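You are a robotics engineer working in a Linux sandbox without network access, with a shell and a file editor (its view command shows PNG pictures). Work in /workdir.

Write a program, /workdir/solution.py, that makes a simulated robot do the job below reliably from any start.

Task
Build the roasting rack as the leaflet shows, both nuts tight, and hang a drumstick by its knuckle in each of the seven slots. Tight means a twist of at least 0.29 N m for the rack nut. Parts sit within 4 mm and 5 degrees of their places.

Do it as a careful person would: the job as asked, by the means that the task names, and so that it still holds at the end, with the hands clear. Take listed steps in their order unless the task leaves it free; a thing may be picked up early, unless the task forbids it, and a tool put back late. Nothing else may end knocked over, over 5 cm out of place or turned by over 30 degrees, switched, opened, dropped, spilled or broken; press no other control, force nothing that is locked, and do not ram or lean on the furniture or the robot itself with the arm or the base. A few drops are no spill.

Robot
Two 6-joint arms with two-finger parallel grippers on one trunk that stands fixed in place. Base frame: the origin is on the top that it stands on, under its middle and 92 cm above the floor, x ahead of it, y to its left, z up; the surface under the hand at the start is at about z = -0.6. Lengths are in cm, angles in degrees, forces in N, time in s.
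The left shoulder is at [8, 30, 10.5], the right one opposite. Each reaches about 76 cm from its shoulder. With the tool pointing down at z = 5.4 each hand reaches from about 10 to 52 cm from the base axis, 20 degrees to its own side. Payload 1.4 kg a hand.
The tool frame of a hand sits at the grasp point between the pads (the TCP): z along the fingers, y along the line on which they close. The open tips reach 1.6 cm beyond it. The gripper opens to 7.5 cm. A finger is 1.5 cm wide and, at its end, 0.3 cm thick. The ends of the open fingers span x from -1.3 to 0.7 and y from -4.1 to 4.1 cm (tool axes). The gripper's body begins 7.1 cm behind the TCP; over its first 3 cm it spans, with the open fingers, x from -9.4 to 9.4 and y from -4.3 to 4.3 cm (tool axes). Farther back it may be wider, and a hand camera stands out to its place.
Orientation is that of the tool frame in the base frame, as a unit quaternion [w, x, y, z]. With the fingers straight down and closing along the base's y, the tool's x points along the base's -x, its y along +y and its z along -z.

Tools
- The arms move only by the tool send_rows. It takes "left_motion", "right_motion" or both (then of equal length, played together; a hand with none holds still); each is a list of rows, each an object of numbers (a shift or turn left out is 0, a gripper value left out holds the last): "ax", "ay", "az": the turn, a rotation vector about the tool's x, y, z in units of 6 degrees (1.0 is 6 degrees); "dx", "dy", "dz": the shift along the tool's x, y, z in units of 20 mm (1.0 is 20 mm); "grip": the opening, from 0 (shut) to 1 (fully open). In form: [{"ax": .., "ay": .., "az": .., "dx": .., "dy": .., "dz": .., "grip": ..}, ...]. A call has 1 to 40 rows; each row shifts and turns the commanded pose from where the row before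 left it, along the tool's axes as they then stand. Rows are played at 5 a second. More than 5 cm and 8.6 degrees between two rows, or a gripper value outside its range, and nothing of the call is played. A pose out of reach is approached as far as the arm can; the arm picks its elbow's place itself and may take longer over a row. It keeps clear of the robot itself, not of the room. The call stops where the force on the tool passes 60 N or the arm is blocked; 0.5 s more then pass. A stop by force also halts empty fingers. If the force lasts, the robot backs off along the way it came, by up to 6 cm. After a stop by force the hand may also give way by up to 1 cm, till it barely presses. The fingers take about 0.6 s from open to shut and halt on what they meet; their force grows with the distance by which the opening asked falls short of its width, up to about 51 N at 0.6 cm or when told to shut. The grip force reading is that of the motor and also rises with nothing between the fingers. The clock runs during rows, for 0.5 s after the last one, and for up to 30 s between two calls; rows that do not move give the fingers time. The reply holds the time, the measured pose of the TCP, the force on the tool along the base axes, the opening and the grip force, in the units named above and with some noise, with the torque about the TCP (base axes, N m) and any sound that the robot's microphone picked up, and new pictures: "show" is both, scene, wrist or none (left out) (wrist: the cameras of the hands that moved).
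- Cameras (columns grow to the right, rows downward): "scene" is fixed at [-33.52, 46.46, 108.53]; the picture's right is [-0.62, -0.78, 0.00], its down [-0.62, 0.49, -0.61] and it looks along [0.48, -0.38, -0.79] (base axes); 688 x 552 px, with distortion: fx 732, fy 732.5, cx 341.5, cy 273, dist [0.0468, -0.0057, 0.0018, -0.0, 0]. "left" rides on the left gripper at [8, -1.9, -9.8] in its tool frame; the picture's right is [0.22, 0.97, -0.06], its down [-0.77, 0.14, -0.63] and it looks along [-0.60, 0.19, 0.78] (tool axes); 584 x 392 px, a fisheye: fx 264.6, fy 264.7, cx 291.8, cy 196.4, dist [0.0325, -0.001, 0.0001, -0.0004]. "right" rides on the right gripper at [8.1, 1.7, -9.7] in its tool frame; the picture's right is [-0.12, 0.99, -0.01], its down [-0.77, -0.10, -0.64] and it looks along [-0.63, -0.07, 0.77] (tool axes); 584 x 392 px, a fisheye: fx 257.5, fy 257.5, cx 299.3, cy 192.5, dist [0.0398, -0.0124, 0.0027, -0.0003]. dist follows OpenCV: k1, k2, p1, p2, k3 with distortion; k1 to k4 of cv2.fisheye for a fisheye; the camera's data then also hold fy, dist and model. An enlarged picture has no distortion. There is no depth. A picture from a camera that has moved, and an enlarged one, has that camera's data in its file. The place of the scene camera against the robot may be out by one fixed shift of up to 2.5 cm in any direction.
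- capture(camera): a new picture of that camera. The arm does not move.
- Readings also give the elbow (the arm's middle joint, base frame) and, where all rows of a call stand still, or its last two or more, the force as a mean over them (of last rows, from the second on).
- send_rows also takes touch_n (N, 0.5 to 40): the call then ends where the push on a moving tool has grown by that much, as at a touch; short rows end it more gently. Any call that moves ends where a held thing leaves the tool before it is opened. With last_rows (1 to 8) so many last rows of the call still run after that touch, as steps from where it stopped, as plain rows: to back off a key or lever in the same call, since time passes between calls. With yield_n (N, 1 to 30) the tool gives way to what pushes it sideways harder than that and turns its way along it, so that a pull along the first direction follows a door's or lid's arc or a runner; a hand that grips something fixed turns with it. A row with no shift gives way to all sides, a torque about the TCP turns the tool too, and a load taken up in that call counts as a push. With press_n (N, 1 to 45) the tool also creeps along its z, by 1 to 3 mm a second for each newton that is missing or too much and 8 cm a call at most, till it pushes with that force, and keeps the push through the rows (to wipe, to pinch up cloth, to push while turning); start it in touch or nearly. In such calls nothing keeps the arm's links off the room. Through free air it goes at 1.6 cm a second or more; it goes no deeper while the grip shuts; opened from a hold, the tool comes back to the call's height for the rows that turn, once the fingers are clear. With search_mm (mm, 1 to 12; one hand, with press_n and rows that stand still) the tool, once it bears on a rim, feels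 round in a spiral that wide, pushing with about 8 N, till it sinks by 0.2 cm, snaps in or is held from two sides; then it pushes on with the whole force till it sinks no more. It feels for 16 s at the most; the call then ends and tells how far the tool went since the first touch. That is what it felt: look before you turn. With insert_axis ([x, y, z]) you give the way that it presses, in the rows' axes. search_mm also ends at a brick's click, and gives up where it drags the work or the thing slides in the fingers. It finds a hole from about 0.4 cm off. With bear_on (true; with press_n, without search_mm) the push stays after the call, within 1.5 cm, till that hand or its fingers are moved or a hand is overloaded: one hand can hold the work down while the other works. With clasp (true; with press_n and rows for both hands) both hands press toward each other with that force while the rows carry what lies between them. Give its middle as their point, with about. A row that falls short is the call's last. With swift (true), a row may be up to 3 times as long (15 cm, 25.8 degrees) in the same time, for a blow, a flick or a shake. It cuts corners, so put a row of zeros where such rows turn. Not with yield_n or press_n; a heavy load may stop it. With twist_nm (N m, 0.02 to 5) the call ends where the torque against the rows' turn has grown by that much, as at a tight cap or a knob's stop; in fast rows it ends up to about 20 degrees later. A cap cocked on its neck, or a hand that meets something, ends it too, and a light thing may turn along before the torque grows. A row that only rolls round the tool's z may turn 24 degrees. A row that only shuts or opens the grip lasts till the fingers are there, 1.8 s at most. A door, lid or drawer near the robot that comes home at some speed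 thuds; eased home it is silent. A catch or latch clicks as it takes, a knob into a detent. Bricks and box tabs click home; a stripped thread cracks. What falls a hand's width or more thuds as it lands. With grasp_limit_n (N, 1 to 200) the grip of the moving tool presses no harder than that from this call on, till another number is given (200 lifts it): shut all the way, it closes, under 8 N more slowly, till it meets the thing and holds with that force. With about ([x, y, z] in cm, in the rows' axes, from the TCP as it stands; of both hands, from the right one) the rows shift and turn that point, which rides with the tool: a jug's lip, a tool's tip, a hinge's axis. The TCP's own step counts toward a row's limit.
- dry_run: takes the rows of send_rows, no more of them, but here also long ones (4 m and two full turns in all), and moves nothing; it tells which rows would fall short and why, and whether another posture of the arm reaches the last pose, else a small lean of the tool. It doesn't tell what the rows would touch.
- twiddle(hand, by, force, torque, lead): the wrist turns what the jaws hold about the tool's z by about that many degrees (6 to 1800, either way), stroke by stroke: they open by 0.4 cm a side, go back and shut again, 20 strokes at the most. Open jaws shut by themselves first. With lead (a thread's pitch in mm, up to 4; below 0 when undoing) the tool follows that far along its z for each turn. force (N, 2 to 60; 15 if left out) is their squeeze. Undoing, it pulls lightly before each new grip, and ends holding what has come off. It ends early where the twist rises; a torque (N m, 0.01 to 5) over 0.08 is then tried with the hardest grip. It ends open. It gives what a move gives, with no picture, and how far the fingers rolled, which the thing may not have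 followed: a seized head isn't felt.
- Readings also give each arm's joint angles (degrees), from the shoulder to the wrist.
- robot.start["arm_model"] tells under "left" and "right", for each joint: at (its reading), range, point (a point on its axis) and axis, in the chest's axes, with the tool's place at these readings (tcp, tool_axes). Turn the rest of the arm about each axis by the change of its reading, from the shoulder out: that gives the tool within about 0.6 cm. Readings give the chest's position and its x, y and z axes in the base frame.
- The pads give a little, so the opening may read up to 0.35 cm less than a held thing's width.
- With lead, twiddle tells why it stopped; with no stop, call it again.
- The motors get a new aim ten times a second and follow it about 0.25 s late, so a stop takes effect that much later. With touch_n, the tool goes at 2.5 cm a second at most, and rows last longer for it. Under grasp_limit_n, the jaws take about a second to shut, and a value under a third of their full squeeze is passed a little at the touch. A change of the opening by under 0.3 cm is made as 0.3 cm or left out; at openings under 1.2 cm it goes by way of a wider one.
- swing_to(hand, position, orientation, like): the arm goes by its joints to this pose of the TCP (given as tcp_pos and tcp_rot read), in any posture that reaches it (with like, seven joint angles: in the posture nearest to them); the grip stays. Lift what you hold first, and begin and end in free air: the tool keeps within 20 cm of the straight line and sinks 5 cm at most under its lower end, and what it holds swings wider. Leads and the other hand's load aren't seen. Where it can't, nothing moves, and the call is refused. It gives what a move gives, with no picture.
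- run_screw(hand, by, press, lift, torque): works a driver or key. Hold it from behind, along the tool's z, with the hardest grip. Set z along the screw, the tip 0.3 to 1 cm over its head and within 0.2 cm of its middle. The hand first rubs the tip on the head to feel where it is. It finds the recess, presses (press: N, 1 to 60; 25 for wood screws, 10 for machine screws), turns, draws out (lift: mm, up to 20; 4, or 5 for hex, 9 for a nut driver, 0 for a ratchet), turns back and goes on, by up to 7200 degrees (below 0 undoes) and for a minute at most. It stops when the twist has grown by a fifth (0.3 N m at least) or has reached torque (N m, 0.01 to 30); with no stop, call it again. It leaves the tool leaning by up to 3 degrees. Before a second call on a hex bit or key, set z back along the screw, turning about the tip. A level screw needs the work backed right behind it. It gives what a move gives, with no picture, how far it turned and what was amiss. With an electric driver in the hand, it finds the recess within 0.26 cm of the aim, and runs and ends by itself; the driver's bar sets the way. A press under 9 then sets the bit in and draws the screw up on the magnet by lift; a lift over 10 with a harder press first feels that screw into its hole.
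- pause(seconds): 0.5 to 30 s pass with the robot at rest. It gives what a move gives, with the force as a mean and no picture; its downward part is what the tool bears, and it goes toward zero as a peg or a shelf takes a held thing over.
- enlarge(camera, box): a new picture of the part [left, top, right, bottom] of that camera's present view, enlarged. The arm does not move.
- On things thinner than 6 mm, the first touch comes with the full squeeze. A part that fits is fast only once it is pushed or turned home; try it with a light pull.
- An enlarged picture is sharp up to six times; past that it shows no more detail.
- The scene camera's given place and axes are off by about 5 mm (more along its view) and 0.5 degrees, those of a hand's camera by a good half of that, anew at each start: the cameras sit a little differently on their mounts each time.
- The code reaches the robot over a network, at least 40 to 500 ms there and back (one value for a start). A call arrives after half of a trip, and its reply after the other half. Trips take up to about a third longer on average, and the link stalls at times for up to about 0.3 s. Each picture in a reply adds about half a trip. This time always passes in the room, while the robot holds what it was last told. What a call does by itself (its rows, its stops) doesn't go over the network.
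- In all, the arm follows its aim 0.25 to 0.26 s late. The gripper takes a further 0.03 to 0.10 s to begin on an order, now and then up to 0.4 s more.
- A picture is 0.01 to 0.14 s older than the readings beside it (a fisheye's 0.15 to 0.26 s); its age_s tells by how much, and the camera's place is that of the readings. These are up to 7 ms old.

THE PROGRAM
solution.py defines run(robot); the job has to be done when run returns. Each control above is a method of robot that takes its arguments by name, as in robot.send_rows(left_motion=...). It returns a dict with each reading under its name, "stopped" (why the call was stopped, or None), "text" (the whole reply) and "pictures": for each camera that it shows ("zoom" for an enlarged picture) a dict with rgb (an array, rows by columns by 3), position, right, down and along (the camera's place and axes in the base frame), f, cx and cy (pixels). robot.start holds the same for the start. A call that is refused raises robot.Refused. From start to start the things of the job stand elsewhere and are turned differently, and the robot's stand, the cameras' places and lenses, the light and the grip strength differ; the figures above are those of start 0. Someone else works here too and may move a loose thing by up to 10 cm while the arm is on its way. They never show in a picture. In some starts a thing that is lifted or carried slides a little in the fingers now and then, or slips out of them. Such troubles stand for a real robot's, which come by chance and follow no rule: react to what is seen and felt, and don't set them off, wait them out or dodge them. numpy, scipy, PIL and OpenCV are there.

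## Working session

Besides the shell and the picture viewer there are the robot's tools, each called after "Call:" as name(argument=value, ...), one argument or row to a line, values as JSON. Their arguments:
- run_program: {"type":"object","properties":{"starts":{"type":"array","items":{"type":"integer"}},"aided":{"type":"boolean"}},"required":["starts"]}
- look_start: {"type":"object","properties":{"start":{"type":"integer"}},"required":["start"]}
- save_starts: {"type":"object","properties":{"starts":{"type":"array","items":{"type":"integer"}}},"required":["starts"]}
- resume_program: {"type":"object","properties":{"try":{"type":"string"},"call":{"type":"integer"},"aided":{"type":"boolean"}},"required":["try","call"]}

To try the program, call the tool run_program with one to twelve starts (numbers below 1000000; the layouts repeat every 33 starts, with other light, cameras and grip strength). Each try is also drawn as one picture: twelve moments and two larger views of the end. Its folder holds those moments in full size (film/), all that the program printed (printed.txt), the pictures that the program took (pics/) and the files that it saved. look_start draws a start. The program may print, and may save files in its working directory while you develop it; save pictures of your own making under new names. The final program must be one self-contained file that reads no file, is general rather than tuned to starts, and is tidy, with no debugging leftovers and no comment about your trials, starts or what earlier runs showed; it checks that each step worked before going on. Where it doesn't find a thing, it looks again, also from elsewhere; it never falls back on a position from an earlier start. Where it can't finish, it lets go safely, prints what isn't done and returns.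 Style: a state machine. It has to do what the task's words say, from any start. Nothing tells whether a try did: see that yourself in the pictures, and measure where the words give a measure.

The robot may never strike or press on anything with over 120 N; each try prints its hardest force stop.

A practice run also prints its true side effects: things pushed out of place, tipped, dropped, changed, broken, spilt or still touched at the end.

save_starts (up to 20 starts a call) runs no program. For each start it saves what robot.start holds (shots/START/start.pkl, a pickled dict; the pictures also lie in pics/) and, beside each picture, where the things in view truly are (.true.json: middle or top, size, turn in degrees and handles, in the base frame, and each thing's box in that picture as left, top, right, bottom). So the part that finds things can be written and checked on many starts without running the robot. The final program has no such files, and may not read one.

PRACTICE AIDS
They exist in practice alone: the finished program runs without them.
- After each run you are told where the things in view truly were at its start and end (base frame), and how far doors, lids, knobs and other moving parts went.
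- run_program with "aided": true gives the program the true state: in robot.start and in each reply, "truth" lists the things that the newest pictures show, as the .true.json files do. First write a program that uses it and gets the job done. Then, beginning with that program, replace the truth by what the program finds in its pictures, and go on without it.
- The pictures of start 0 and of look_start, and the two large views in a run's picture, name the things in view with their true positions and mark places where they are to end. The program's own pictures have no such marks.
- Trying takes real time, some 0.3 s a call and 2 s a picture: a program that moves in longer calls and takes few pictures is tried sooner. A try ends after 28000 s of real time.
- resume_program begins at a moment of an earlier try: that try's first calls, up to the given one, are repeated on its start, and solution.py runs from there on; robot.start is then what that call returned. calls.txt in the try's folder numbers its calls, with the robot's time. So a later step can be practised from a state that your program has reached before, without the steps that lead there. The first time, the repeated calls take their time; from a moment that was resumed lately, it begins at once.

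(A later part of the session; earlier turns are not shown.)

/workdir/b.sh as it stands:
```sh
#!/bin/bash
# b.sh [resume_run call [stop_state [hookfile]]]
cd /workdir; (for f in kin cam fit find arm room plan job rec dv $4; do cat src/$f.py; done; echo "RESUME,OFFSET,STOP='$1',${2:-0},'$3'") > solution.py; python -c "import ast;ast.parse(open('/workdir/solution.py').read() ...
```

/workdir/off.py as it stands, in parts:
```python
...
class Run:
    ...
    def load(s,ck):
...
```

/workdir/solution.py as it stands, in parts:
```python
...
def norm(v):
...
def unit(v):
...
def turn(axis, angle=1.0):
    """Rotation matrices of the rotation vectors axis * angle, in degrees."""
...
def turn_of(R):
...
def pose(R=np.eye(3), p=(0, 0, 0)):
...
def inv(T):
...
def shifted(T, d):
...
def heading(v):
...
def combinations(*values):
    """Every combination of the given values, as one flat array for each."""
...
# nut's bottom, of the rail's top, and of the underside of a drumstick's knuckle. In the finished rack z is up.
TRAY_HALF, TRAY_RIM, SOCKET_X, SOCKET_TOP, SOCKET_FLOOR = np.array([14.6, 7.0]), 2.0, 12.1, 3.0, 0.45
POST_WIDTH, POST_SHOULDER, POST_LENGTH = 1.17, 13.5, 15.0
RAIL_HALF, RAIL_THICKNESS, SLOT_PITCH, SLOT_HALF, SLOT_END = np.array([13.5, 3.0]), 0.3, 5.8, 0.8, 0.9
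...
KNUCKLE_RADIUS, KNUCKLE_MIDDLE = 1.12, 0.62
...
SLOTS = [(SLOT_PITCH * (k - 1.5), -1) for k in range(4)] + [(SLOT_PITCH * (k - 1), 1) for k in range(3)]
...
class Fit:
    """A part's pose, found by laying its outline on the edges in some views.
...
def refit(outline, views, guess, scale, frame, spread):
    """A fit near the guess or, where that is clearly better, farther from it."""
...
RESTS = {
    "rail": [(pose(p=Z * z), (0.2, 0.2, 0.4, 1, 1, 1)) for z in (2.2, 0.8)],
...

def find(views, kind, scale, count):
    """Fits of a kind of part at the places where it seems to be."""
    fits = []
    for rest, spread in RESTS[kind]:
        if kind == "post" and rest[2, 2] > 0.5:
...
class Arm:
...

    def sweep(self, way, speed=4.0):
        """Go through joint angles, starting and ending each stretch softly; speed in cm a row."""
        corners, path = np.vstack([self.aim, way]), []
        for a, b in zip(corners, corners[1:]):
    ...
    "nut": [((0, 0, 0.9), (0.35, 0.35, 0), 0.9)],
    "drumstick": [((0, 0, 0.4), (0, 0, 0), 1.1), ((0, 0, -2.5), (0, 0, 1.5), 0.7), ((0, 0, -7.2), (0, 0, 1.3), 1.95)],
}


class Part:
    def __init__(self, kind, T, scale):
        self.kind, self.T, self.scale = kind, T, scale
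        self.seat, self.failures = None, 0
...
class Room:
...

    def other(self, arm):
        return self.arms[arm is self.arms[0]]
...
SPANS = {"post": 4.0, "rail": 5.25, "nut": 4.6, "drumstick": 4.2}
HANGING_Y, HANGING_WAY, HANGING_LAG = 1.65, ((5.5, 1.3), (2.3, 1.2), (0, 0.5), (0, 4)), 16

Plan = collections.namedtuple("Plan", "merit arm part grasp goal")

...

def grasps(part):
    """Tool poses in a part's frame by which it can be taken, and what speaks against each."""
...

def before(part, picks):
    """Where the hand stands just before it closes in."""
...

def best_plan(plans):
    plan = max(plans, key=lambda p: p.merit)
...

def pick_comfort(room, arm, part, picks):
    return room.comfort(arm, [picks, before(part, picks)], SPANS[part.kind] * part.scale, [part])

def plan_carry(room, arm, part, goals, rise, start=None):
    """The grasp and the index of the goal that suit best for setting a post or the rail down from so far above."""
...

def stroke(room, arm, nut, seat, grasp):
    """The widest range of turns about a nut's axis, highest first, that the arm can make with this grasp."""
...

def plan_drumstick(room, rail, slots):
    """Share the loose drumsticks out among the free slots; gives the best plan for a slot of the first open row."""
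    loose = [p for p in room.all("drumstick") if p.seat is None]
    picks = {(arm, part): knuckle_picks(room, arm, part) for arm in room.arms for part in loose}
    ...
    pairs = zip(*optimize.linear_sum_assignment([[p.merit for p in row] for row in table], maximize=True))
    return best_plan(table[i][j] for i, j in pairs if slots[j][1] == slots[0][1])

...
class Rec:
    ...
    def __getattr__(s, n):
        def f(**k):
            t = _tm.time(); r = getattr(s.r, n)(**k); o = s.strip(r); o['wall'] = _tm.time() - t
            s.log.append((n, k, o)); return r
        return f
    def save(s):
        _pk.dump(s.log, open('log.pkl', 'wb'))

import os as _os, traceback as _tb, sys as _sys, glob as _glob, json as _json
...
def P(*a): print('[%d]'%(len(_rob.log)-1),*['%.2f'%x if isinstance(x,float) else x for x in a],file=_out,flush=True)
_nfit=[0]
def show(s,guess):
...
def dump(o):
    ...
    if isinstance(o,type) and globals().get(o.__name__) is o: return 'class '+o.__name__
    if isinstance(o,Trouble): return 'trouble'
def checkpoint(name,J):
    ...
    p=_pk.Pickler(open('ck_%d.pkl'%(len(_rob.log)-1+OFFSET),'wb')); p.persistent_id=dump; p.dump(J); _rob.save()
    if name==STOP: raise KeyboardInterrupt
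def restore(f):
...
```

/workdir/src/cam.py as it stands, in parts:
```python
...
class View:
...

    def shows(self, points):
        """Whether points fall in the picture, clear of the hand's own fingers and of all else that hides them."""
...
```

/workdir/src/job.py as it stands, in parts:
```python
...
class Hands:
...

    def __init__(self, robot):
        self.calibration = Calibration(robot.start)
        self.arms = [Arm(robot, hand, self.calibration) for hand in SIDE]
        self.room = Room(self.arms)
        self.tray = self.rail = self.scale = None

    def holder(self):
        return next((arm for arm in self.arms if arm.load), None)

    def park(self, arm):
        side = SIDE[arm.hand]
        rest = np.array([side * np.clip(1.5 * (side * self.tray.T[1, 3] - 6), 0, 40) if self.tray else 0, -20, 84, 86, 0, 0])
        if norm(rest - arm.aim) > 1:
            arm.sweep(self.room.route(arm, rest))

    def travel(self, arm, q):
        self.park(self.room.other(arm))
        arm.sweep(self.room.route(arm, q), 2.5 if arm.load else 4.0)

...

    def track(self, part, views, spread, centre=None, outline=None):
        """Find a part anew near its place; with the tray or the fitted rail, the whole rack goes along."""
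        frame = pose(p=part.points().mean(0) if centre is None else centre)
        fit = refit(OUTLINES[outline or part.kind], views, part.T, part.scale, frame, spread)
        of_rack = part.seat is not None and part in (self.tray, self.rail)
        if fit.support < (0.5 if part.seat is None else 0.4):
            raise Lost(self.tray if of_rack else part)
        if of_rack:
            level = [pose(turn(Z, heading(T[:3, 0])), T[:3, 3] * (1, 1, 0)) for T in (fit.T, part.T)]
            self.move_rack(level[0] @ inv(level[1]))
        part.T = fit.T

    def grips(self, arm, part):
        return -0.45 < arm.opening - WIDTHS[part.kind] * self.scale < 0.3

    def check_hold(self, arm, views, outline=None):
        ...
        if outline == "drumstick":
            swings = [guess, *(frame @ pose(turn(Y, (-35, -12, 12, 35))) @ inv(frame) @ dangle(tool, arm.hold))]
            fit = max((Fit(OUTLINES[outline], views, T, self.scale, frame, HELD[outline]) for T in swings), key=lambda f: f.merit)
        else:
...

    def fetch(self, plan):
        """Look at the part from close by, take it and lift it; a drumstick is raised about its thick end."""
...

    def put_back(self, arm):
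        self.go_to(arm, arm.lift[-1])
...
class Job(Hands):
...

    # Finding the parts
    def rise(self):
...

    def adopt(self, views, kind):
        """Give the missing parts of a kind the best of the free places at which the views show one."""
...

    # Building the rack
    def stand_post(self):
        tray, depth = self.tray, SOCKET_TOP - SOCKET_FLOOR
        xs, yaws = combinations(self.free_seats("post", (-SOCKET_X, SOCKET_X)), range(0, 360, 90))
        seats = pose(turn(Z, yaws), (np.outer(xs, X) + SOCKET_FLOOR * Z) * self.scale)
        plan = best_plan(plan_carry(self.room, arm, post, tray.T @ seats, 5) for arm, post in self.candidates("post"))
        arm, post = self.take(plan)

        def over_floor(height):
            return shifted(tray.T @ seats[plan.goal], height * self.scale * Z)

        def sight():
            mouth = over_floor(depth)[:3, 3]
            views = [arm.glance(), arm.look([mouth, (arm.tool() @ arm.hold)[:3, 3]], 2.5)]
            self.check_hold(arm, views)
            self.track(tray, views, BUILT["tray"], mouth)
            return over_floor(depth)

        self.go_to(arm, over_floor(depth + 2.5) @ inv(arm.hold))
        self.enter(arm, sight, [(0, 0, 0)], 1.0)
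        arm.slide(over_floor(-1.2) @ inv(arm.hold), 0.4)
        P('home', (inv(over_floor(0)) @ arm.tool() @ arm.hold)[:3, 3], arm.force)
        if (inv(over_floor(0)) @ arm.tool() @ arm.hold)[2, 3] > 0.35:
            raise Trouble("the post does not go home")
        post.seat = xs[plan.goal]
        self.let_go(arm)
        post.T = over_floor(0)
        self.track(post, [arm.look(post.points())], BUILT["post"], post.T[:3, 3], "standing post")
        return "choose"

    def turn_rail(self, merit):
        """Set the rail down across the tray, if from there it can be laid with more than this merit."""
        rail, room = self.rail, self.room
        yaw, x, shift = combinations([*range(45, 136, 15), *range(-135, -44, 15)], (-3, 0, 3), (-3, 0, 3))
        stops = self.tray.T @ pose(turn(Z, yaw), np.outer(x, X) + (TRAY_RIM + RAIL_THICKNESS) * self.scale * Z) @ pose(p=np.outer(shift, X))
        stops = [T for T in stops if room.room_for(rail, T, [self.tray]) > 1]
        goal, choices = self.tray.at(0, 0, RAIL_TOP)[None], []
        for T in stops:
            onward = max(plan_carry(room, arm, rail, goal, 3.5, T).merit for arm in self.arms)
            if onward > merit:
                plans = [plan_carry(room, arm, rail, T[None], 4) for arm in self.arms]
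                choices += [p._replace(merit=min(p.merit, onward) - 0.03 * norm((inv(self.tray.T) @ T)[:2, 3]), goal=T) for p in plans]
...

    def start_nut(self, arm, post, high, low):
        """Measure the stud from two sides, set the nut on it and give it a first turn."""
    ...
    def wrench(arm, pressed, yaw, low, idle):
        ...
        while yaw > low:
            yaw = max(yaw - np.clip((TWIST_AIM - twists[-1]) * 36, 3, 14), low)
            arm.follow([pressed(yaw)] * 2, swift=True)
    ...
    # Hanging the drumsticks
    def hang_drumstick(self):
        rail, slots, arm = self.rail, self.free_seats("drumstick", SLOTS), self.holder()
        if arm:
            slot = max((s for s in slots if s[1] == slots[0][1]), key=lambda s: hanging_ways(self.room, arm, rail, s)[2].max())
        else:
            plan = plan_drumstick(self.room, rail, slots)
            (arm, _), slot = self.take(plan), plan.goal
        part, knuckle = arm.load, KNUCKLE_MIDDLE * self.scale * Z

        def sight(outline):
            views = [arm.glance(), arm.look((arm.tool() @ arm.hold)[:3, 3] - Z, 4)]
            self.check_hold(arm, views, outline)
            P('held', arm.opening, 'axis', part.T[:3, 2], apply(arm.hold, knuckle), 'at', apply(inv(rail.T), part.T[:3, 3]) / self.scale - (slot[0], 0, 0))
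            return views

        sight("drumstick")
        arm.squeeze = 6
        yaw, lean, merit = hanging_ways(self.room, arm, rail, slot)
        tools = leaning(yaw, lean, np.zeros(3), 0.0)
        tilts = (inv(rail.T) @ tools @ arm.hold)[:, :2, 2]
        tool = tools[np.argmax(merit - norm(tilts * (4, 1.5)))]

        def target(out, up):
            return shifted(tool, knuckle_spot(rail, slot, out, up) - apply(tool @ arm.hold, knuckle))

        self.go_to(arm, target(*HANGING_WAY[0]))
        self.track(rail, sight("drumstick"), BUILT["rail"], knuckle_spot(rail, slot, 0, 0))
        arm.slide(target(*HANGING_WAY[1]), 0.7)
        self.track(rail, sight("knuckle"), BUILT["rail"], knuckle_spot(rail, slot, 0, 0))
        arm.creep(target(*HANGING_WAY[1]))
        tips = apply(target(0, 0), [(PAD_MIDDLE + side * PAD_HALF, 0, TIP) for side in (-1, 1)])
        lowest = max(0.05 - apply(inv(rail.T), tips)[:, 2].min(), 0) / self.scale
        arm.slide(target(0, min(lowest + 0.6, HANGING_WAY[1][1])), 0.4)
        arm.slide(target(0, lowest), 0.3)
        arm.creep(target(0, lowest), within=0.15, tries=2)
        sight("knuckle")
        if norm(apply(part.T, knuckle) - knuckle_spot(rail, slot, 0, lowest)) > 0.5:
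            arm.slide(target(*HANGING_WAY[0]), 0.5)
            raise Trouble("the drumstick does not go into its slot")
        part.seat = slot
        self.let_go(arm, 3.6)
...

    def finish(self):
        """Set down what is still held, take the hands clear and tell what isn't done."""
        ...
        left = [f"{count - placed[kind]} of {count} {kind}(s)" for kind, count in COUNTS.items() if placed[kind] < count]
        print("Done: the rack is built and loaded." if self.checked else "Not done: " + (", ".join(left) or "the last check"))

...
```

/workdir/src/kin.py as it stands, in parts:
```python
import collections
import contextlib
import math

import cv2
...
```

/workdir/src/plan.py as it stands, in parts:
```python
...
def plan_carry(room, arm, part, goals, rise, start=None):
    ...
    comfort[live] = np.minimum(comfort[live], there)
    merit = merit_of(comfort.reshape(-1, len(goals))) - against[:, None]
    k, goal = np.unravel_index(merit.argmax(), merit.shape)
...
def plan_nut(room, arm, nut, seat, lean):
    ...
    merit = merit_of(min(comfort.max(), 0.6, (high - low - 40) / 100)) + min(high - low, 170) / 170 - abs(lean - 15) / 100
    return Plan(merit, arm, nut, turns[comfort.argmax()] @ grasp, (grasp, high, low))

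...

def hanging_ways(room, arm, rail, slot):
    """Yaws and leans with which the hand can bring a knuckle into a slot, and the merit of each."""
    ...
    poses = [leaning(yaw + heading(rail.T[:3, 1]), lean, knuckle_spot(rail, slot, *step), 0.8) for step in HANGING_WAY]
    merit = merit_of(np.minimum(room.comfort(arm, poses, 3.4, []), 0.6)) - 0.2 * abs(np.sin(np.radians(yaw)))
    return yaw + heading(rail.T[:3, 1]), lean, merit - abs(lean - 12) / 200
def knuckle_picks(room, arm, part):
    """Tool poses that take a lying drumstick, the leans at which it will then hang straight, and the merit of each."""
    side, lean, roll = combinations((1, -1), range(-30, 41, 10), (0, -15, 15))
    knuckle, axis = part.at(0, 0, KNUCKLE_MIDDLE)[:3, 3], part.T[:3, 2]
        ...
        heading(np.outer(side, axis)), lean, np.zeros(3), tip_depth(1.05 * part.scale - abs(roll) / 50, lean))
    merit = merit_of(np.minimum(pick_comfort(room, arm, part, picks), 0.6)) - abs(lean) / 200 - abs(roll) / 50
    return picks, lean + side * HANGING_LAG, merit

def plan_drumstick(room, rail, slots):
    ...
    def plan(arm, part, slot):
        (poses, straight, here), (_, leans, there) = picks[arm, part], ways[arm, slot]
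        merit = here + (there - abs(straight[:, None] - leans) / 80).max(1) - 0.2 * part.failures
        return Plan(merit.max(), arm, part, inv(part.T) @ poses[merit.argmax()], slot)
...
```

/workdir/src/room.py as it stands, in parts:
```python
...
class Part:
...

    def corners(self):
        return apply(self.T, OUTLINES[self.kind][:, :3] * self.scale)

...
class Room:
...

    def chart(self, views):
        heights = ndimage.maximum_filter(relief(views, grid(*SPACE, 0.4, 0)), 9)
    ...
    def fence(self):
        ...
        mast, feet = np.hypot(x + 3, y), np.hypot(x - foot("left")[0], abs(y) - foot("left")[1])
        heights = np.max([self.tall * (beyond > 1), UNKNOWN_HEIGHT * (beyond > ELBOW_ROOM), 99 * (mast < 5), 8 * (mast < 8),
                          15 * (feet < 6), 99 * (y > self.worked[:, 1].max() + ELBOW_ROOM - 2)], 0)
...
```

```bash
cd /workdir && python - <<'E'
import json,glob,collections
c=collections.Counter()
for f in glob.glob('shots/*/pics/000_*.true.json'):
    for t in json.load(open(f))['things']:
        if t['name'] in('rack nut','rack post','slotted rail','chicken drumstick'): c[t['name'],t['tilt']]+=1
print(c)
import re
def sub(f,a,b,n=1):
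    s=open(f).read(); assert s.count(a)>=1,(f,a); open(f,'w').write(s.replace(a,b) if n==0 else s.replace(a,b,n))
open('ed.py','w').write('''def sub(f,a,b):
    f='/workdir/src/'+f+'.py'; s=open(f).read(); assert s.count(a)==1,(f,s.count(a),a); open(f,'w').write(s.replace(a,b))
def between(f,a,b,new):
    """replace from the start of a up to the start of b"""
    f='/workdir/src/'+f+'.py'; s=open(f).read(); assert s.count(a)==1,(f,s.count(a),a); i=s.index(a); j=s.index(b,i+1) if b else len(s); open(f,'w').write(s[:i]+new+s[j:])
''')
from ed import *
sub('room','99 * (mast < 5)','99 * (mast < 6.3)')
sub('kin','import contextlib\n','import contextlib\nimport copy\n')
sub('cam','''    def shows(self, points):''','''    def without(self, covers):
        """A copy of the view in which these things are ruled out too."""
        self.hide(np.zeros((0, 3)))
        view = copy.copy(self)
        view.free = self.free.copy()
        for corners in covers:
            view.hide(corners)
        return view

    def shows(self, points):''')
sub('room','''    def corners(self):
        return apply(self.T, OUTLINES[self.kind][:, :3] * self.scale)''','''    def corners(self, outline):
        return apply(self.T, OUTLINES[outline][:, :3] * self.scale)''')
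sub('room','''    def chart(self, views):''','''    def whim(self, part, shape=None):
        """Chance terms for the merits of plans, so that a part with which things went wrong is tried in other ways."""
        return self.random.normal(0, 0.12 * min(part.failures, 4), shape)

    def chart(self, views):''')
sub('plan','merit = merit_of(comfort.reshape(-1, len(goals))) - against[:, None]','merit = merit_of(comfort.reshape(-1, len(goals))) - (against + room.whim(part, len(holds)))[:, None]')
sub('plan','''    return Plan(merit, arm, nut,''','''    return Plan(merit + room.whim(nut), arm, nut,''')
sub('plan','(0, -15, 15))','(0, -8, 8))')
sub('plan','''- abs(lean) / 200 - abs(roll) / 50
    return picks, lean + side * HANGING_LAG, merit''','''- abs(lean) / 200 - abs(roll) / 25
    return picks, lean + side * HANGING_LAG, merit + room.whim(part, len(merit))''')
sub('plan',' - 0.2 * part.failures','')
sub('plan','''def hanging_ways(room, arm, rail, slot):''','''def hanging_ways(room, arm, rail, slot, skip=()):''')
sub('plan','room.comfort(arm, poses, 3.4, [])','room.comfort(arm, poses, 3.4, skip)')
E
grep -n "corners()" src/*.py | grep -v "^src/e"
```

```text
Counter({('chicken drumstick', 95): 819, ('rack post', 0): 240, ('rack nut', 0): 240, ('slotted rail', 0): 120, ('chicken drumstick', 97): 6, ('chicken drumstick', 102): 6, ('chicken drumstick', 101): 3, ('chicken drumstick', 99): 3})
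src/fit.py:47:def rail_corners():
src/fit.py:63:    "rail": np.vstack([rim(rail_corners())] + [rim(ring(0.43, 10, X * x)[::-1]) for x in (-SOCKET_X, SOCKET_X)]),
```

```bash
cd /workdir && cp src/job.py src/job_022.txt && python - <<'E'
from ed import *
sub('room','''    def corners(self, outline):
        return apply(self.T, OUTLINES[outline][:, :3] * self.scale)''','''    def outline(self):
        return OUTLINES[self.kind if self.seat is None else SHOWN_IN_RACK.get(self.kind, self.kind)]

    def corners(self):
        return apply(self.T, self.outline()[:, :3] * self.scale)''')
sub('room','''class Part:''','''class Part:
    """A piece of the kit or a drumstick; its seat is its place in the rack, or None while it is loose."""
''')
sub('room','''((0, 0, -7.2), (0, 0, 1.3), 1.95)],
}
''','''((0, 0, -7.2), (0, 0, 1.3), 1.95)],
}
SHOWN_IN_RACK = {"post": "standing post", "drumstick": "knuckle"}
''')
between('plan','def grasps(part):','def before(','''def lowest_tip(tools):
    return (tools[..., 2, :] @ np.transpose([(PAD_MIDDLE + side * PAD_HALF, 0, TIP, 1) for side in (-1, 1)])).min(-1)


def underside(part, T):
    return (T[..., 2, :3] @ OUTLINES[part.kind][:, :3].T).min(-1) * part.scale + T[..., 2, 3]


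def grasps(part, T):
    """Tool poses, in the frame of a part that rests at T, by which it can be carried, and what speaks against each."""
    s, floor = part.scale, underside(part, T)
    if part.kind == "post":
        yaw, lean, height = combinations(range(0, 360, 90), range(-50, 61, 10), (10.5, 12.3))
        picks, against = T @ leaning(yaw, lean, np.outer(height, Z * s), 1.4), abs(lean - 10) / 300
    elif part.kind == "nut":
        yaw, lean = combinations(range(0, 360, 30), range(-180, 180, 10))
        picks = T @ leaning(yaw, lean, Z * 1.15 * s, 0.9)
        against = abs(picks[:, 2, 1]) + abs(picks[:, 2, 0]) / 4
    else:
        yaw, lean, tab = combinations((90, -90), range(0, 51, 10), (-1, 0, 1))
        spots = np.c_[tab * SLOT_PITCH / 2, np.where(tab, 2.35, -2.35), np.full(len(tab), -RAIL_THICKNESS / 2)]
        picks, raised = T @ leaning(yaw, lean, spots * s, tip_depth(1.1 * s, lean)), T[2, 3] > 1.5
        floor, against = floor * (not raised), 0.1 * abs(tab) + (abs(lean - 25) / 200 if raised else lean / 5)
    return inv(T) @ shifted(picks, np.outer(np.maximum(floor + 0.08 - lowest_tip(picks), 0), Z)), against


''')
between('plan','def plan_carry(','def stroke(','''def plan_carry(room, arm, part, goals, rise, start=None, worth=0.0):
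    """The grasp and the index of the goal that suit best for setting a part down from so far above."""
    start = part.T if start is None else start
    if arm.load:
        holds, against, comfort = inv(arm.hold)[None], np.zeros(1), np.ones(1)
    else:
        holds, against = grasps(part, start)
        comfort = pick_comfort(room, arm, part, start @ holds)
    comfort = np.repeat(comfort[:, None], len(goals), 1)
    live = np.nonzero(comfort > 0)
    ends = goals[live[1]] @ holds[live[0]]
    comfort[live] = np.minimum(comfort[live], room.comfort(arm, [ends, shifted(ends, rise * Z)], WIDTHS[part.kind] + 1, [part]))
    merit = merit_of(comfort) + worth - (against + room.whim(part, len(holds)))[:, None]
    k, goal = np.unravel_index(merit.argmax(), merit.shape)
    return Plan(merit.max(), arm, part, holds[k], goal)


''')
sub('plan','HANGING_Y, HANGING_WAY, HANGING_LAG = 1.65, ','HANGING_PLACE, HANGING_Y, HANGING_WAY, HANGING_LAG = 1.9, 1.65, ')

# ---- job
sub('job','''        if norm(rest - arm.aim) > 1:
            arm.sweep(self.room.route(arm, rest))''','''        if norm(rest - arm.aim) > 1:
            arm.sweep(self.room.route(arm, rest))''')
sub('job','arm.sweep(self.room.route(arm, q), 2.5 if arm.load else 4.0)','arm.sweep(self.room.route(arm, q))')
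sub('arm','''    def sweep(self, way, speed=4.0):
        """Go through joint angles, starting and ending each stretch softly; speed in cm a row."""
        corners, path = np.vstack([self.aim, way]), []''','''    def sweep(self, way):
        """Go through joint angles, starting and ending each stretch softly."""
        corners, path, speed = np.vstack([self.aim, way]), [], 2.5 if self.load else 4.0''')
between('job','    def track(self','    def grips(','''    def track(self, part, views, spread, centre=None, outline=None):
        """Find a part anew near its place; with the tray or the fitted rail, the whole rack goes along."""
        frame = pose(p=part.corners().mean(0) if centre is None else centre)
        if part is self.rail:
            covers = [p.corners() for p in self.room.fitted("nut") + self.room.fitted("drumstick")]
            views = [view.without(covers) for view in views]
        fit = refit(OUTLINES[outline] if outline else part.outline(), views, part.T, part.scale, frame, spread)
        if fit.support < (0.4 if part.seat == 0 else 0.5):
            raise Lost(part)
        if part.seat == 0:
            level = [pose(turn(Z, heading(T[:3, 0])), T[:3, 3] * (1, 1, 0)) for T in (fit.T, part.T)]
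            self.move_rack(level[0] @ inv(level[1]))
        part.T = fit.T

''')
sub('room','''    def other(self, arm):''','''    def loose(self, kind):
        return [p for p in self.all(kind) if p.seat is None]

    def fitted(self, kind):
        return [p for p in self.all(kind) if p.seat is not None]

    def other(self, arm):''')
sub('plan','loose = [p for p in room.all("drumstick") if p.seat is None]','loose = room.loose("drumstick")')
sub('job','''            swings = [guess, *(frame @ pose(turn(Y, (-35, -12, 12, 35))) @ inv(frame) @ dangle(tool, arm.hold))]
            fit = max((Fit(OUTLINES[outline], views, T, self.scale, frame, HELD[outline]) for T in swings), key=lambda f: f.merit)''',
'''            swings = frame @ pose(turn(Y, range(-44, 45, 22))) @ inv(frame) @ dangle(tool, arm.hold)
            fits = [Fit(OUTLINES[outline], views, T, self.scale, frame, HELD[outline]) for T in swings]
            fit = max(fits, key=lambda f: (f.merit - 0.2) * f.pieces)''')
between('job','    def fetch(self, plan):','    def put_back(','''    def seize(self, plan):
        """Look at the part from close by and take hold of it; the pads centre it and draw it square."""
        arm, part, spread = plan.arm, plan.part, LYING[plan.part.kind]
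        P('fetch', part.kind, part.T[:3, 3], arm.hand, float(plan.merit), 'z', (part.T @ plan.grasp)[:3, 2])
        arm.grip(SPANS[part.kind] * self.scale)
        self.go_to(arm, before(part, part.T @ plan.grasp))
        expected = part.points()
        self.track(part, [arm.look(part.corners(), 3)], spread)
        if norm(part.points() - expected).max() > 1.2:
            raise Trouble(f"the {part.kind} has moved")
        if part.kind == "rail":
            arm.slide(shifted(part.T @ plan.grasp, 1.7 * Z))
            self.track(part, [arm.glance()], spread)
            arm.creep(shifted(part.T @ plan.grasp, 1.7 * Z))
        elif norm(part.points() - expected).max() > 0.4:
            arm.slide(before(part, part.T @ plan.grasp))
        arm.slide(part.T @ plan.grasp, 0.7)
        arm.creep(part.T @ plan.grasp)
        P('miss', (inv(part.T @ plan.grasp) @ arm.tool())[:3, 3], arm.force, 'sag', arm.sag)
        arm.grip(0, SQUEEZE[part.kind])
        P('open', arm.opening - WIDTHS[part.kind] * self.scale)
        if not self.grips(arm, part):
            raise Lost(part)
        off = inv(arm.tool()) @ part.T @ plan.grasp
        arm.load, arm.hold = part, pose(turn(turn_of(off) * Y), off[:3, 3] * (1, 0, 1)) @ inv(plan.grasp)
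        arm.lift = arm.tool()[None]

    def fetch(self, plan):
        """Take a part and lift it; a drumstick is raised about its thick end."""
        self.seize(plan)
        arm, part, rises = plan.arm, plan.part, np.outer(np.arange(0, 4.3, 0.6), Z)
        if part.kind == "drumstick":
            arc = np.linspace(min(math.asin(max(part.T[2, 2], 0)), 1.0), 1.05, 11)
            rises = 9 * (np.outer(np.cos(arc), unit(part.T[:3, 2] * (1, 1, 0))) + np.outer(np.sin(arc), Z))
            rises = np.vstack([rises, rises[-1] + np.outer(np.arange(1, 6), Z * self.scale)]) - rises[0]
        arm.lift = shifted(arm.tool(), rises)
        arm.follow(arm.lift[1:], give=60)

    def let_go(self, arm):
        """Take the push off, open the fingers and draw back; a drumstick first comes to rest in a light grip."""
        part, hanging = arm.load, arm.load.kind == "drumstick"
        arm.send([arm.q])
        if hanging:
            arm.squeeze = 1
            arm.wait(6)
            P('light', arm.opening, arm.reply[arm.hand + '_finger_force'])
        part.T = arm.tool() @ arm.hold
        arm.grip((3.6 if hanging else SPANS[part.kind]) * self.scale, 6 if hanging else 200)
        arm.load = None
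        arm.slide(before(part, arm.tool()), 0.7, give=40)

''')
between('job','    def __init__(self, robot):\n        super().__init__(robot)','    # Finding the parts','''    def __init__(self, robot):
        super().__init__(robot)
        self.missing, self.tight, self.mirages, self.troubles = [], set(), [], []
        self.part, self.checked, self.searches, self.refusal = None, False, 0, robot.Refused

    def run(self):
        state = "rise"
        while state:
            P('STATE', state); self.state = state; checkpoint(state, self)
            try:
                state = getattr(self, state)()
            except (Trouble, self.refusal) as trouble:
                print(f"{state}: {trouble}")
                P('TROUBLE', state, trouble)
                self.troubles.append(trouble)
                state = "recover" if len(self.troubles) < MOST_TROUBLES else "finish"

''')
between('job','    def adopt(self','    # Building the rack','''    def adopt(self, views, kind, fallen=False):
        """Give the missing parts of a kind the best of the free places at which the views show one."""
        def credit(fit):
            return fit.merit - 0.1 * sum(norm(fit.T[:3, 3] - place) < 1.5 for place in self.mirages)

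        wanted = [p for p in self.missing if p.kind == kind]
        if kind == "tray":
            fits = [f for f in find_tray(views) if abs(f.scale / self.scale - 1) < 0.015 and norm((f.T - self.tray.T)[:3, 3]) < 12]
        else:
            fits = find(views, kind, self.scale, COUNTS[kind] + 5, fallen)
        for fit in sorted(fits, key=credit, reverse=True):
            P('cand', kind, fit.T[:3, 3], fit.T[:3, 2], float(fit.merit), fit.support)
            if wanted and fit.support > 0.55 and credit(fit) > 0.25 and (kind == "tray" or self.room.overlap(wanted[0], fit.T) < 0.45):
                part = wanted.pop(0)
                if kind == "tray":
                    self.move_rack(fit.T @ inv(part.T))
                part.T = fit.T
                self.missing.remove(part)
                self.room.parts.append(part)
                P('adopt', kind, fit.T[:3, 3], fit.T[:3, 2], float(fit.merit), fit.support)
        self.room.fence()

    def search(self):
        """Look for a missing part: where it was last, then at ever other places round the tray."""
        part, self.searches = self.missing[0], self.searches + 1
        if self.searches > MOST_SEARCHES:
            return "finish"
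        places = [self.tray.at(*spot, 0) for spot in ((22, 6), (-22, 6), (0, 14), (0, -8))]
        places = [part.T, *sorted(places, key=lambda T: norm((T - part.T)[:2, 3])), part.T]
        self.adopt(self.look_round(places[self.searches - 1][:3, 3] * (1, 1, 0) + 3 * Z, 32), part.kind, True)
        if part not in self.missing:
            self.searches = 0
        return "choose"

    def choose(self):
        """The leaflet's next step."""
        if self.missing:
            return "search"
        if self.room.loose("post"):
            return "stand_post"
        if self.room.loose("rail"):
            return "lay_rail"
        if len(self.tight) < COUNTS["nut"]:
            return "fit_nut"
        if self.room.loose("drumstick"):
            return "hang_drumstick"
        if not self.checked:
            return "check"
        return "reseat_drumstick" if self.askew() else "finish"

    def candidates(self, kind):
        """The arms and parts among which to choose: just the one that is held, if there is one."""
        if self.holder() and self.holder().load.kind != kind:
            self.put_back(self.holder())
        if self.holder():
            return [(self.holder(), self.holder().load)]
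        return [(arm, part) for arm in self.arms for part in self.room.loose(kind)]

    def free_seats(self, kind, seats):
        return [seat for seat in seats if seat not in [p.seat for p in self.room.all(kind)]]

    def take(self, plans):
        """Settle on the best of these plans and get its part into the hand, unless it is in the rack."""
        plan = max(plans, key=lambda p: p.merit)
        self.part, self.checked = plan.part, False
        if plan.merit < HOPELESS:
            raise Trouble(f"no hand can move the {plan.part.kind}")
        if not plan.arm.load and plan.part.seat is None:
            self.fetch(plan)
        return plan.arm, plan.part, plan.goal

    def shift(self, part, stops, worth):
        """Carry a loose part to one of these poses, from which it can be taken better."""
        if not len(stops):
            raise Trouble(f"there is no room to turn the {part.kind}")
        arm, _, stop = self.take(plan_carry(self.room, arm, part, stops, 4, worth=worth) for arm in self.arms)
        P('shift', stops[stop][:3, 3], stops[stop][:3, 2])
        self.go_to(arm, shifted(stops[stop], 4 * Z) @ inv(arm.hold))
        self.check_hold(arm, [arm.glance()])
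        arm.slide(shifted(stops[stop], -0.3 * Z) @ inv(arm.hold), 0.5)
        self.let_go(arm)
        if part is self.rail:
            self.track(part, [arm.glance()], (0.25, 0.25, 0.1, 1, 1, 1))
        else:
            self.lose(part)

    def turn_round(self, part, stops, goals, merit):
        """Shift a part to a stop from which its goals can be reached with more than this merit; tells whether there is one."""
        stops = stops[[self.room.room_for(part, T, [self.tray] * (part is self.rail)) > 0.7 for T in stops]]
        onward = np.array([max(plan_carry(self.room, arm, part, goals, 4, T).merit for arm in self.arms) for T in stops])
        better = onward > max(merit + 0.2, HOPELESS)
        stops, worth = stops[better], np.minimum(onward[better], 0.5) - 0.03 * norm((stops[better] - self.tray.T)[:, :2, 3])
        if not len(stops) or max(plan_carry(self.room, arm, part, stops, 4).merit for arm in self.arms) < max(merit, HOPELESS):
            return False
        self.shift(part, stops, worth)
        return True

''')
between('plan','def best_plan(','def pick_comfort(','')
sub('plan','Plan = collections','HOPELESS = -5\nPlan = collections')
sub('plan','    return best_plan(table[i][j] for i, j in pairs if slots[j][1] == slots[0][1])','    return [table[i][j] for i, j in pairs if slots[j][1] == slots[0][1]]')
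sub('plan','def plan_drumstick(room, rail, slots):\n    """Share the loose drumsticks out among the free slots; gives the best plan for a slot of the first open row."""','def plan_drumsticks(room, rail, slots):\n    """Share the loose drumsticks out among the free slots; gives the plans for the first open row."""')
sub('find','def find(views, kind, scale, count):\n    """Fits of a kind of part at the places where it seems to be."""','def find(views, kind, scale, count, fallen=False):\n    """Fits of a kind of part at the places where it seems to be; one that may have fallen can rest in more ways."""')
sub('find','for rest, spread in RESTS[kind]:','for rest, spread in RESTS[kind] if fallen else RESTS[kind][:1]:')
between('job','    def stand_post(self):','    def start_nut(','''    def stand_post(self):
        tray, depth = self.tray, SOCKET_TOP - SOCKET_FLOOR
        xs, yaws = combinations(self.free_seats("post", (-SOCKET_X, SOCKET_X)), range(0, 360, 90))
        seats = pose(turn(Z, yaws), (np.outer(xs, X) + SOCKET_FLOOR * Z) * self.scale)
        plan = max((plan_carry(self.room, arm, post, tray.T @ seats, 5) for arm, post in self.candidates("post")), key=lambda p: p.merit)
        if plan.merit < -0.3 and not self.holder():
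            middle, turns = plan.part.points().mean(0), turn(Z, range(0, 360, 30))
            places = middle, tray.T[:3, 3] + (middle[2] - underside(plan.part, plan.part.T) + TRAY_FLOOR) * Z
            stops = np.concatenate([pose(turns, place) @ shifted(plan.part.T, -middle) for place in places])
            if self.turn_round(plan.part, stops, tray.T @ seats, plan.merit):
                return "choose"
        arm, post, seat = self.take([plan])

        def over_floor(height):
            return shifted(tray.T @ seats[seat], height * self.scale * Z)

        def sight():
            mouth = over_floor(depth)[:3, 3]
            views = [arm.glance(), arm.look([mouth, (arm.tool() @ arm.hold)[:3, 3]], 2.5)]
            self.check_hold(arm, views)
            self.track(tray, views, BUILT["tray"], mouth)
            return over_floor(depth)

        self.go_to(arm, over_floor(depth + 2.5) @ inv(arm.hold))
        self.enter(arm, sight, [(0, 0, 0)], 1.0)
        arm.slide(over_floor(-1.2) @ inv(arm.hold), 0.4)
        short = (inv(over_floor(0)) @ arm.tool() @ arm.hold)[2, 3]
        P('home', (inv(over_floor(0)) @ arm.tool() @ arm.hold)[:3, 3], arm.force)
        if short > depth - 1:
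            raise Trouble("the post does not go home")
        post.seat = xs[seat]
        self.let_go(arm)
        post.T = over_floor(0)
        self.track(post, [arm.look(post.points())], BUILT["post"], post.T[:3, 3])
        return "check" if short > 0.35 else "choose"

    def lay_rail(self):
        """Lay the rail on the studs with its four slots to the front, if need be by way of a rest across the tray."""
        tray, holes = self.tray, np.outer((-SOCKET_X, SOCKET_X), X * self.scale)
        goals = tray.at(0, 0, RAIL_TOP)[None]
        plan = max((plan_carry(self.room, arm, rail, goals, 3.5) for arm, rail in self.candidates("rail")), key=lambda p: p.merit)
        P('rail merit', float(plan.merit))
        if plan.merit < 0.1 and not self.holder():
            yaw, x, along = combinations([*range(45, 136, 15), *range(-135, -44, 15)], (-3, 0, 3), (-3, 0, 3))
            stops = tray.at(0, 0, TRAY_RIM + RAIL_THICKNESS) @ pose(turn(Z, yaw), np.outer(x, X)) @ pose(p=np.outer(along, X))
            if self.turn_round(self.rail, stops, goals, plan.merit):
                return "choose"
        arm, rail, _ = self.take([plan])

        def sight():
            views = [arm.glance(), arm.look(apply(arm.tool() @ arm.hold, holes), 3)]
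            self.check_hold(arm, views)
            self.track(tray, views, BUILT["tray"], outline="frame")
            return tray.at(0, 0, STUD_TOP + RAIL_THICKNESS)

        self.go_to(arm, tray.at(0, 0, STUD_TOP + 2.3) @ inv(arm.hold))
        self.enter(arm, sight, holes, 0.8)
        arm.slide(tray.at(0, 0, RAIL_TOP - 0.5) @ inv(arm.hold), 0.3)
        P('home', (apply(arm.tool() @ arm.hold, holes) - apply(tray.at(0, 0, RAIL_TOP), holes)).ravel(), arm.force)
        self.let_go(arm)
        rail.T = tray.at(0, 0, RAIL_TOP)
        self.track(rail, [arm.look(rail.points())], (0.2, 0.2, 0.1, 1, 1, 1))
        P('rail', (inv(tray.T) @ rail.T)[:3, 3] / self.scale, turn_of(inv(tray.T) @ rail.T))
        if norm(apply(rail.T, holes) - apply(tray.at(0, 0, RAIL_TOP), holes)).max() > 0.7:
            raise Trouble("the rail is not on both studs")
        rail.seat, rail.T = 0, tray.at(0, 0, RAIL_TOP)
        return "choose"

    def fit_nut(self):
        loose = self.candidates("nut")
        begun = [(arm, nut) for arm in self.arms for nut in self.room.fitted("nut") if nut not in self.tight]
        x = begun[0][1].seat if begun else self.free_seats("nut", (SOCKET_X, -SOCKET_X))[0]
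        arm, nut, (grasp, high, low) = self.take(plan_nut(self.room, arm, nut, self.rail.at(x, 0, 0), lean)
                                                 for arm, nut in begun or loose for lean in range(5, 36, 5))
        P('stroke', high, low, grasp[0, 2])
        post = next(p for p in self.room.all("post") if p.seat == x)
        if arm.load:
            self.start_nut(arm, post, high, low)
        else:
            arm.grip(SPANS["nut"] * self.scale)
            self.go_to(arm, before(nut, self.rail.at(x, 0, 0) @ pose(turn(Z, high)) @ grasp))
        self.screw(arm, nut, post, grasp, high, low)
        self.tight.add(nut)
        arm.slide(before(nut, arm.tool()), give=40)
        return "choose"

''')
sub('fit','TRAY_HALF, TRAY_RIM, SOCKET_X, SOCKET_TOP, SOCKET_FLOOR = np.array([14.6, 7.0]), 2.0, 12.1, 3.0, 0.45','TRAY_HALF, TRAY_FLOOR, TRAY_RIM = np.array([14.6, 7.0]), 0.4, 2.0\nSOCKET_X, SOCKET_TOP, SOCKET_FLOOR = 12.1, 3.0, 0.45')
sub('job','yaw = max(yaw - np.clip((TWIST_AIM - twists[-1]) * 36, 3, 14), low)','yaw = max(yaw - np.interp(twists[-1], (0.05, 0.1, 0.3), (24, 10, 3)), low)')
between('job','    def hang_drumstick(self):','    def finish(self):','''    def hang_drumstick(self):
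        rail, slots, arm = self.rail, self.free_seats("drumstick", SLOTS), self.holder()
        if arm:
            slot = max((s for s in slots if s[1] == slots[0][1]), key=lambda s: hanging_ways(self.room, arm, rail, s)[2].max())
        else:
            arm, _, slot = self.take(plan_drumsticks(self.room, rail, slots))
        self.sight_drumstick(arm, slot, "drumstick")
        arm.squeeze = 6
        yaw, lean, merit = hanging_ways(self.room, arm, rail, slot)
        tools = leaning(yaw, lean, np.zeros(3), 0.0)
        tilts = (inv(rail.T) @ tools @ arm.hold)[:, :2, 2]
        tool = tools[np.argmax(merit - norm(tilts * (4, 1.5)) + self.room.whim(arm.load, len(merit)))]
        self.go_to(arm, self.over_slot(arm, tool, slot, *HANGING_WAY[0]))
        self.track(rail, self.sight_drumstick(arm, slot, "drumstick"), BUILT["rail"], knuckle_spot(rail, slot, 0, 0))
        arm.slide(self.over_slot(arm, tool, slot, *HANGING_WAY[1]), 0.7)
        self.track(rail, self.sight_drumstick(arm, slot, "knuckle"), BUILT["rail"], knuckle_spot(rail, slot, 0, 0))
        arm.creep(self.over_slot(arm, tool, slot, *HANGING_WAY[1]))
        lowest = max(-0.05 - lowest_tip(inv(rail.T) @ self.over_slot(arm, tool, slot, 0, 0)), 0) / self.scale
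        arm.slide(self.over_slot(arm, tool, slot, 0, min(lowest + 0.7, HANGING_WAY[1][1])), 0.4)
        self.set_down_knuckle(arm, tool, slot, lowest)
        return "choose"

    def over_slot(self, arm, tool, slot, out, up):
        """The pose, turned like this tool, that puts the held knuckle so far out of its slot and above the rail."""
        return shifted(tool, knuckle_spot(self.rail, slot, out, up) - apply(tool @ arm.hold, KNUCKLE_MIDDLE * self.scale * Z))

    def sight_drumstick(self, arm, slot, outline):
        views = [arm.glance(), arm.look((arm.tool() @ arm.hold)[:3, 3] - Z, 4)]
        self.check_hold(arm, views, outline)
        P('held', arm.opening, 'axis', arm.load.T[:3, 2], apply(arm.hold, KNUCKLE_MIDDLE * self.scale * Z), 'at', apply(inv(self.rail.T), arm.load.T[:3, 3]) / self.scale - (slot[0], 0, 0))
        return views

    def set_down_knuckle(self, arm, tool, slot, up):
        part, target = arm.load, self.over_slot(arm, tool, slot, 0, up)
        arm.slide(target, 0.3)
        arm.creep(target, within=0.15, tries=2)
        self.sight_drumstick(arm, slot, "knuckle")
        if norm((part.at(0, 0, KNUCKLE_MIDDLE)[:3, 3] - knuckle_spot(self.rail, slot, 0, up)) * (1, 1, 0.6)) > 0.5:
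            arm.slide(self.over_slot(arm, tool, slot, *HANGING_WAY[0]), 0.5)
            raise Trouble("the drumstick does not go into its slot")
        part.seat = slot
        self.let_go(arm)
        part.T = self.place_of(part)
        self.track(part, [arm.look(part.T[:3, 3], 4)], BUILT["drumstick"])
        P('hung', slot, apply(inv(self.rail.T), part.T[:3, 3]) / self.scale - (slot[0], 0, 0))

    def place_of(self, drumstick):
        return self.rail.at(drumstick.seat[0], drumstick.seat[1] * HANGING_PLACE, 0)

    def askew(self):
        """The hanging drumsticks that have crept toward their slots' mouths."""
        return [p for p in self.room.fitted("drumstick") if (inv(self.place_of(p)) @ p.T)[1, 3] * p.seat[1] > 0.27 + 0.05 * p.failures]

    def reseat_drumstick(self):
        part, plans = self.askew()[0], []
        for arm in self.arms:
            yaw, lean, merit = hanging_ways(self.room, arm, self.rail, part.seat, [part])
            k = (merit + self.room.whim(part, len(merit))).argmax()
            pick = leaning(yaw[k], lean[k], part.at(0, 0, KNUCKLE_MIDDLE)[:3, 3], tip_depth(0.45, lean[k]))
            plans.append(Plan(merit[k], arm, part, inv(part.T) @ pick, part.seat))
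        arm, _, slot = self.take(plans)
        self.seize(plans[self.arms.index(arm)])
        part.seat, part.failures = None, part.failures + 1
        self.set_down_knuckle(arm, arm.tool(), slot, 0.05)
        return "choose"

    # Checking, recovering and ending
    def check(self):
        """Look over the rack from several sides, and find each of its topmost parts anew."""
        topped = self.rail.seat is not None
        base, height = (self.rail, RAIL_TOP) if topped else (self.tray, RAIL_TOP / 2)
        views = [view for x in (-9, 9) for side in (-0.6 * X, 0.2 * X)
                 for view in self.inspect(self.tray.at(x, 0, height)[:3, 3], Z + side, 22, 9)]
        try:
            self.track(base, views, BUILT[base.kind])
        except Lost:
            self.lose(self.tray if self.room.fitted("nut") else base)
            return "choose"
        for part in self.room.fitted("nut") + self.room.fitted("drumstick") if topped else self.room.fitted("post"):
            try:
                self.track(part, best_views(views, part.corners()), np.maximum(BUILT[part.kind], (0, 0, 0.4 * (not topped), 0, 0, 0)))
            except Lost:
                self.lose(part)
            P('seen', part.kind, part.seat, (inv(base.T) @ part.T)[:3, 3] / self.scale)
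            if part.kind == "post" and part.T[2, 3] > SOCKET_FLOOR + 0.3:
                part.seat = None
        self.checked = True
        return "choose"

    def lose(self, part):
        if part in self.room.parts:
            self.room.parts.remove(part)
            self.missing.append(part)
            self.tight.discard(part)
            part.seat = 0 if part is self.tray else None

    def recover(self):
        """Note what is lost, open empty hands, draw up from what they are close to, and put back what will not go in."""
        if self.tray is None:
            return "survey" if len(self.troubles) < 3 else "finish"
        lost = getattr(self.troubles[-1], "part", None)
        if lost and lost.seat is None:
            self.mirages.append(lost.T[:3, 3])
            self.lose(lost)
        if self.part:
            self.part.failures += 1
        for arm in self.arms:
            if arm.load:
                arm.wait(4)
                if not self.grips(arm, arm.load):
                    arm.load.T = arm.tool()
                    self.lose(arm.load)
                    arm.load = None
            if not arm.load and arm.span == 0:
                arm.grip(min(arm.opening + 1.2, FULL_OPENING))
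            if self.room.clearance(arm, arm.q[None]) < 2 or arm.tool()[2, 3] < 17:
                arm.slide(shifted(arm.tool(), 5 * Z), 0.7, give=60)
        if self.holder() and self.holder().load.failures % 3 == 2:
            self.put_back(self.holder())
        elif self.part and self.part.seat is None and self.part.failures % 3 == 2:
            self.mirages.append(self.part.T[:3, 3])
            self.lose(self.part)
        return "check" if lost and lost.seat is not None else "choose"

''')
sub('job','''        print("Done: the rack is built and loaded." if self.checked else "Not done: " + (", ".join(left) or "the last check"))''','''        left += ["the last check"] * (not left and (not self.checked or bool(self.missing or self.askew())))
        print("Not done: " + ", ".join(left) if left else "Done: the rack is built and loaded.")''')
sub('dv',"    if name==STOP: raise KeyboardInterrupt","    if name==STOP or _tm.time()-_t0>CAP or len(J.troubles)>9: print('CUT'); raise KeyboardInterrupt")
sub('dv',"_nfit=[0]","_nfit=[0]; CAP=7000")
sub('dv',"    if isinstance(o,Trouble): return 'trouble'","    if isinstance(o,Exception): return 'trouble'\n    if o is _rob.Refused: return 'class Trouble'")
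sub('rec',"            s.log.append((n, k, o)); return r","""            s.log.append((n, k, o))
            for w in ('thud', 'crack', 'click', 'heard', 'sound'):
                if w in r['text']: i = r['text'].index(w); P('SOUND', r['text'][max(i - 40, 0):i + 60].replace('\\n', ' | ')); break
            return r""")
E
./b.sh && cp solution.py /tmp/sol_023.py
```

```text
(no output)
```

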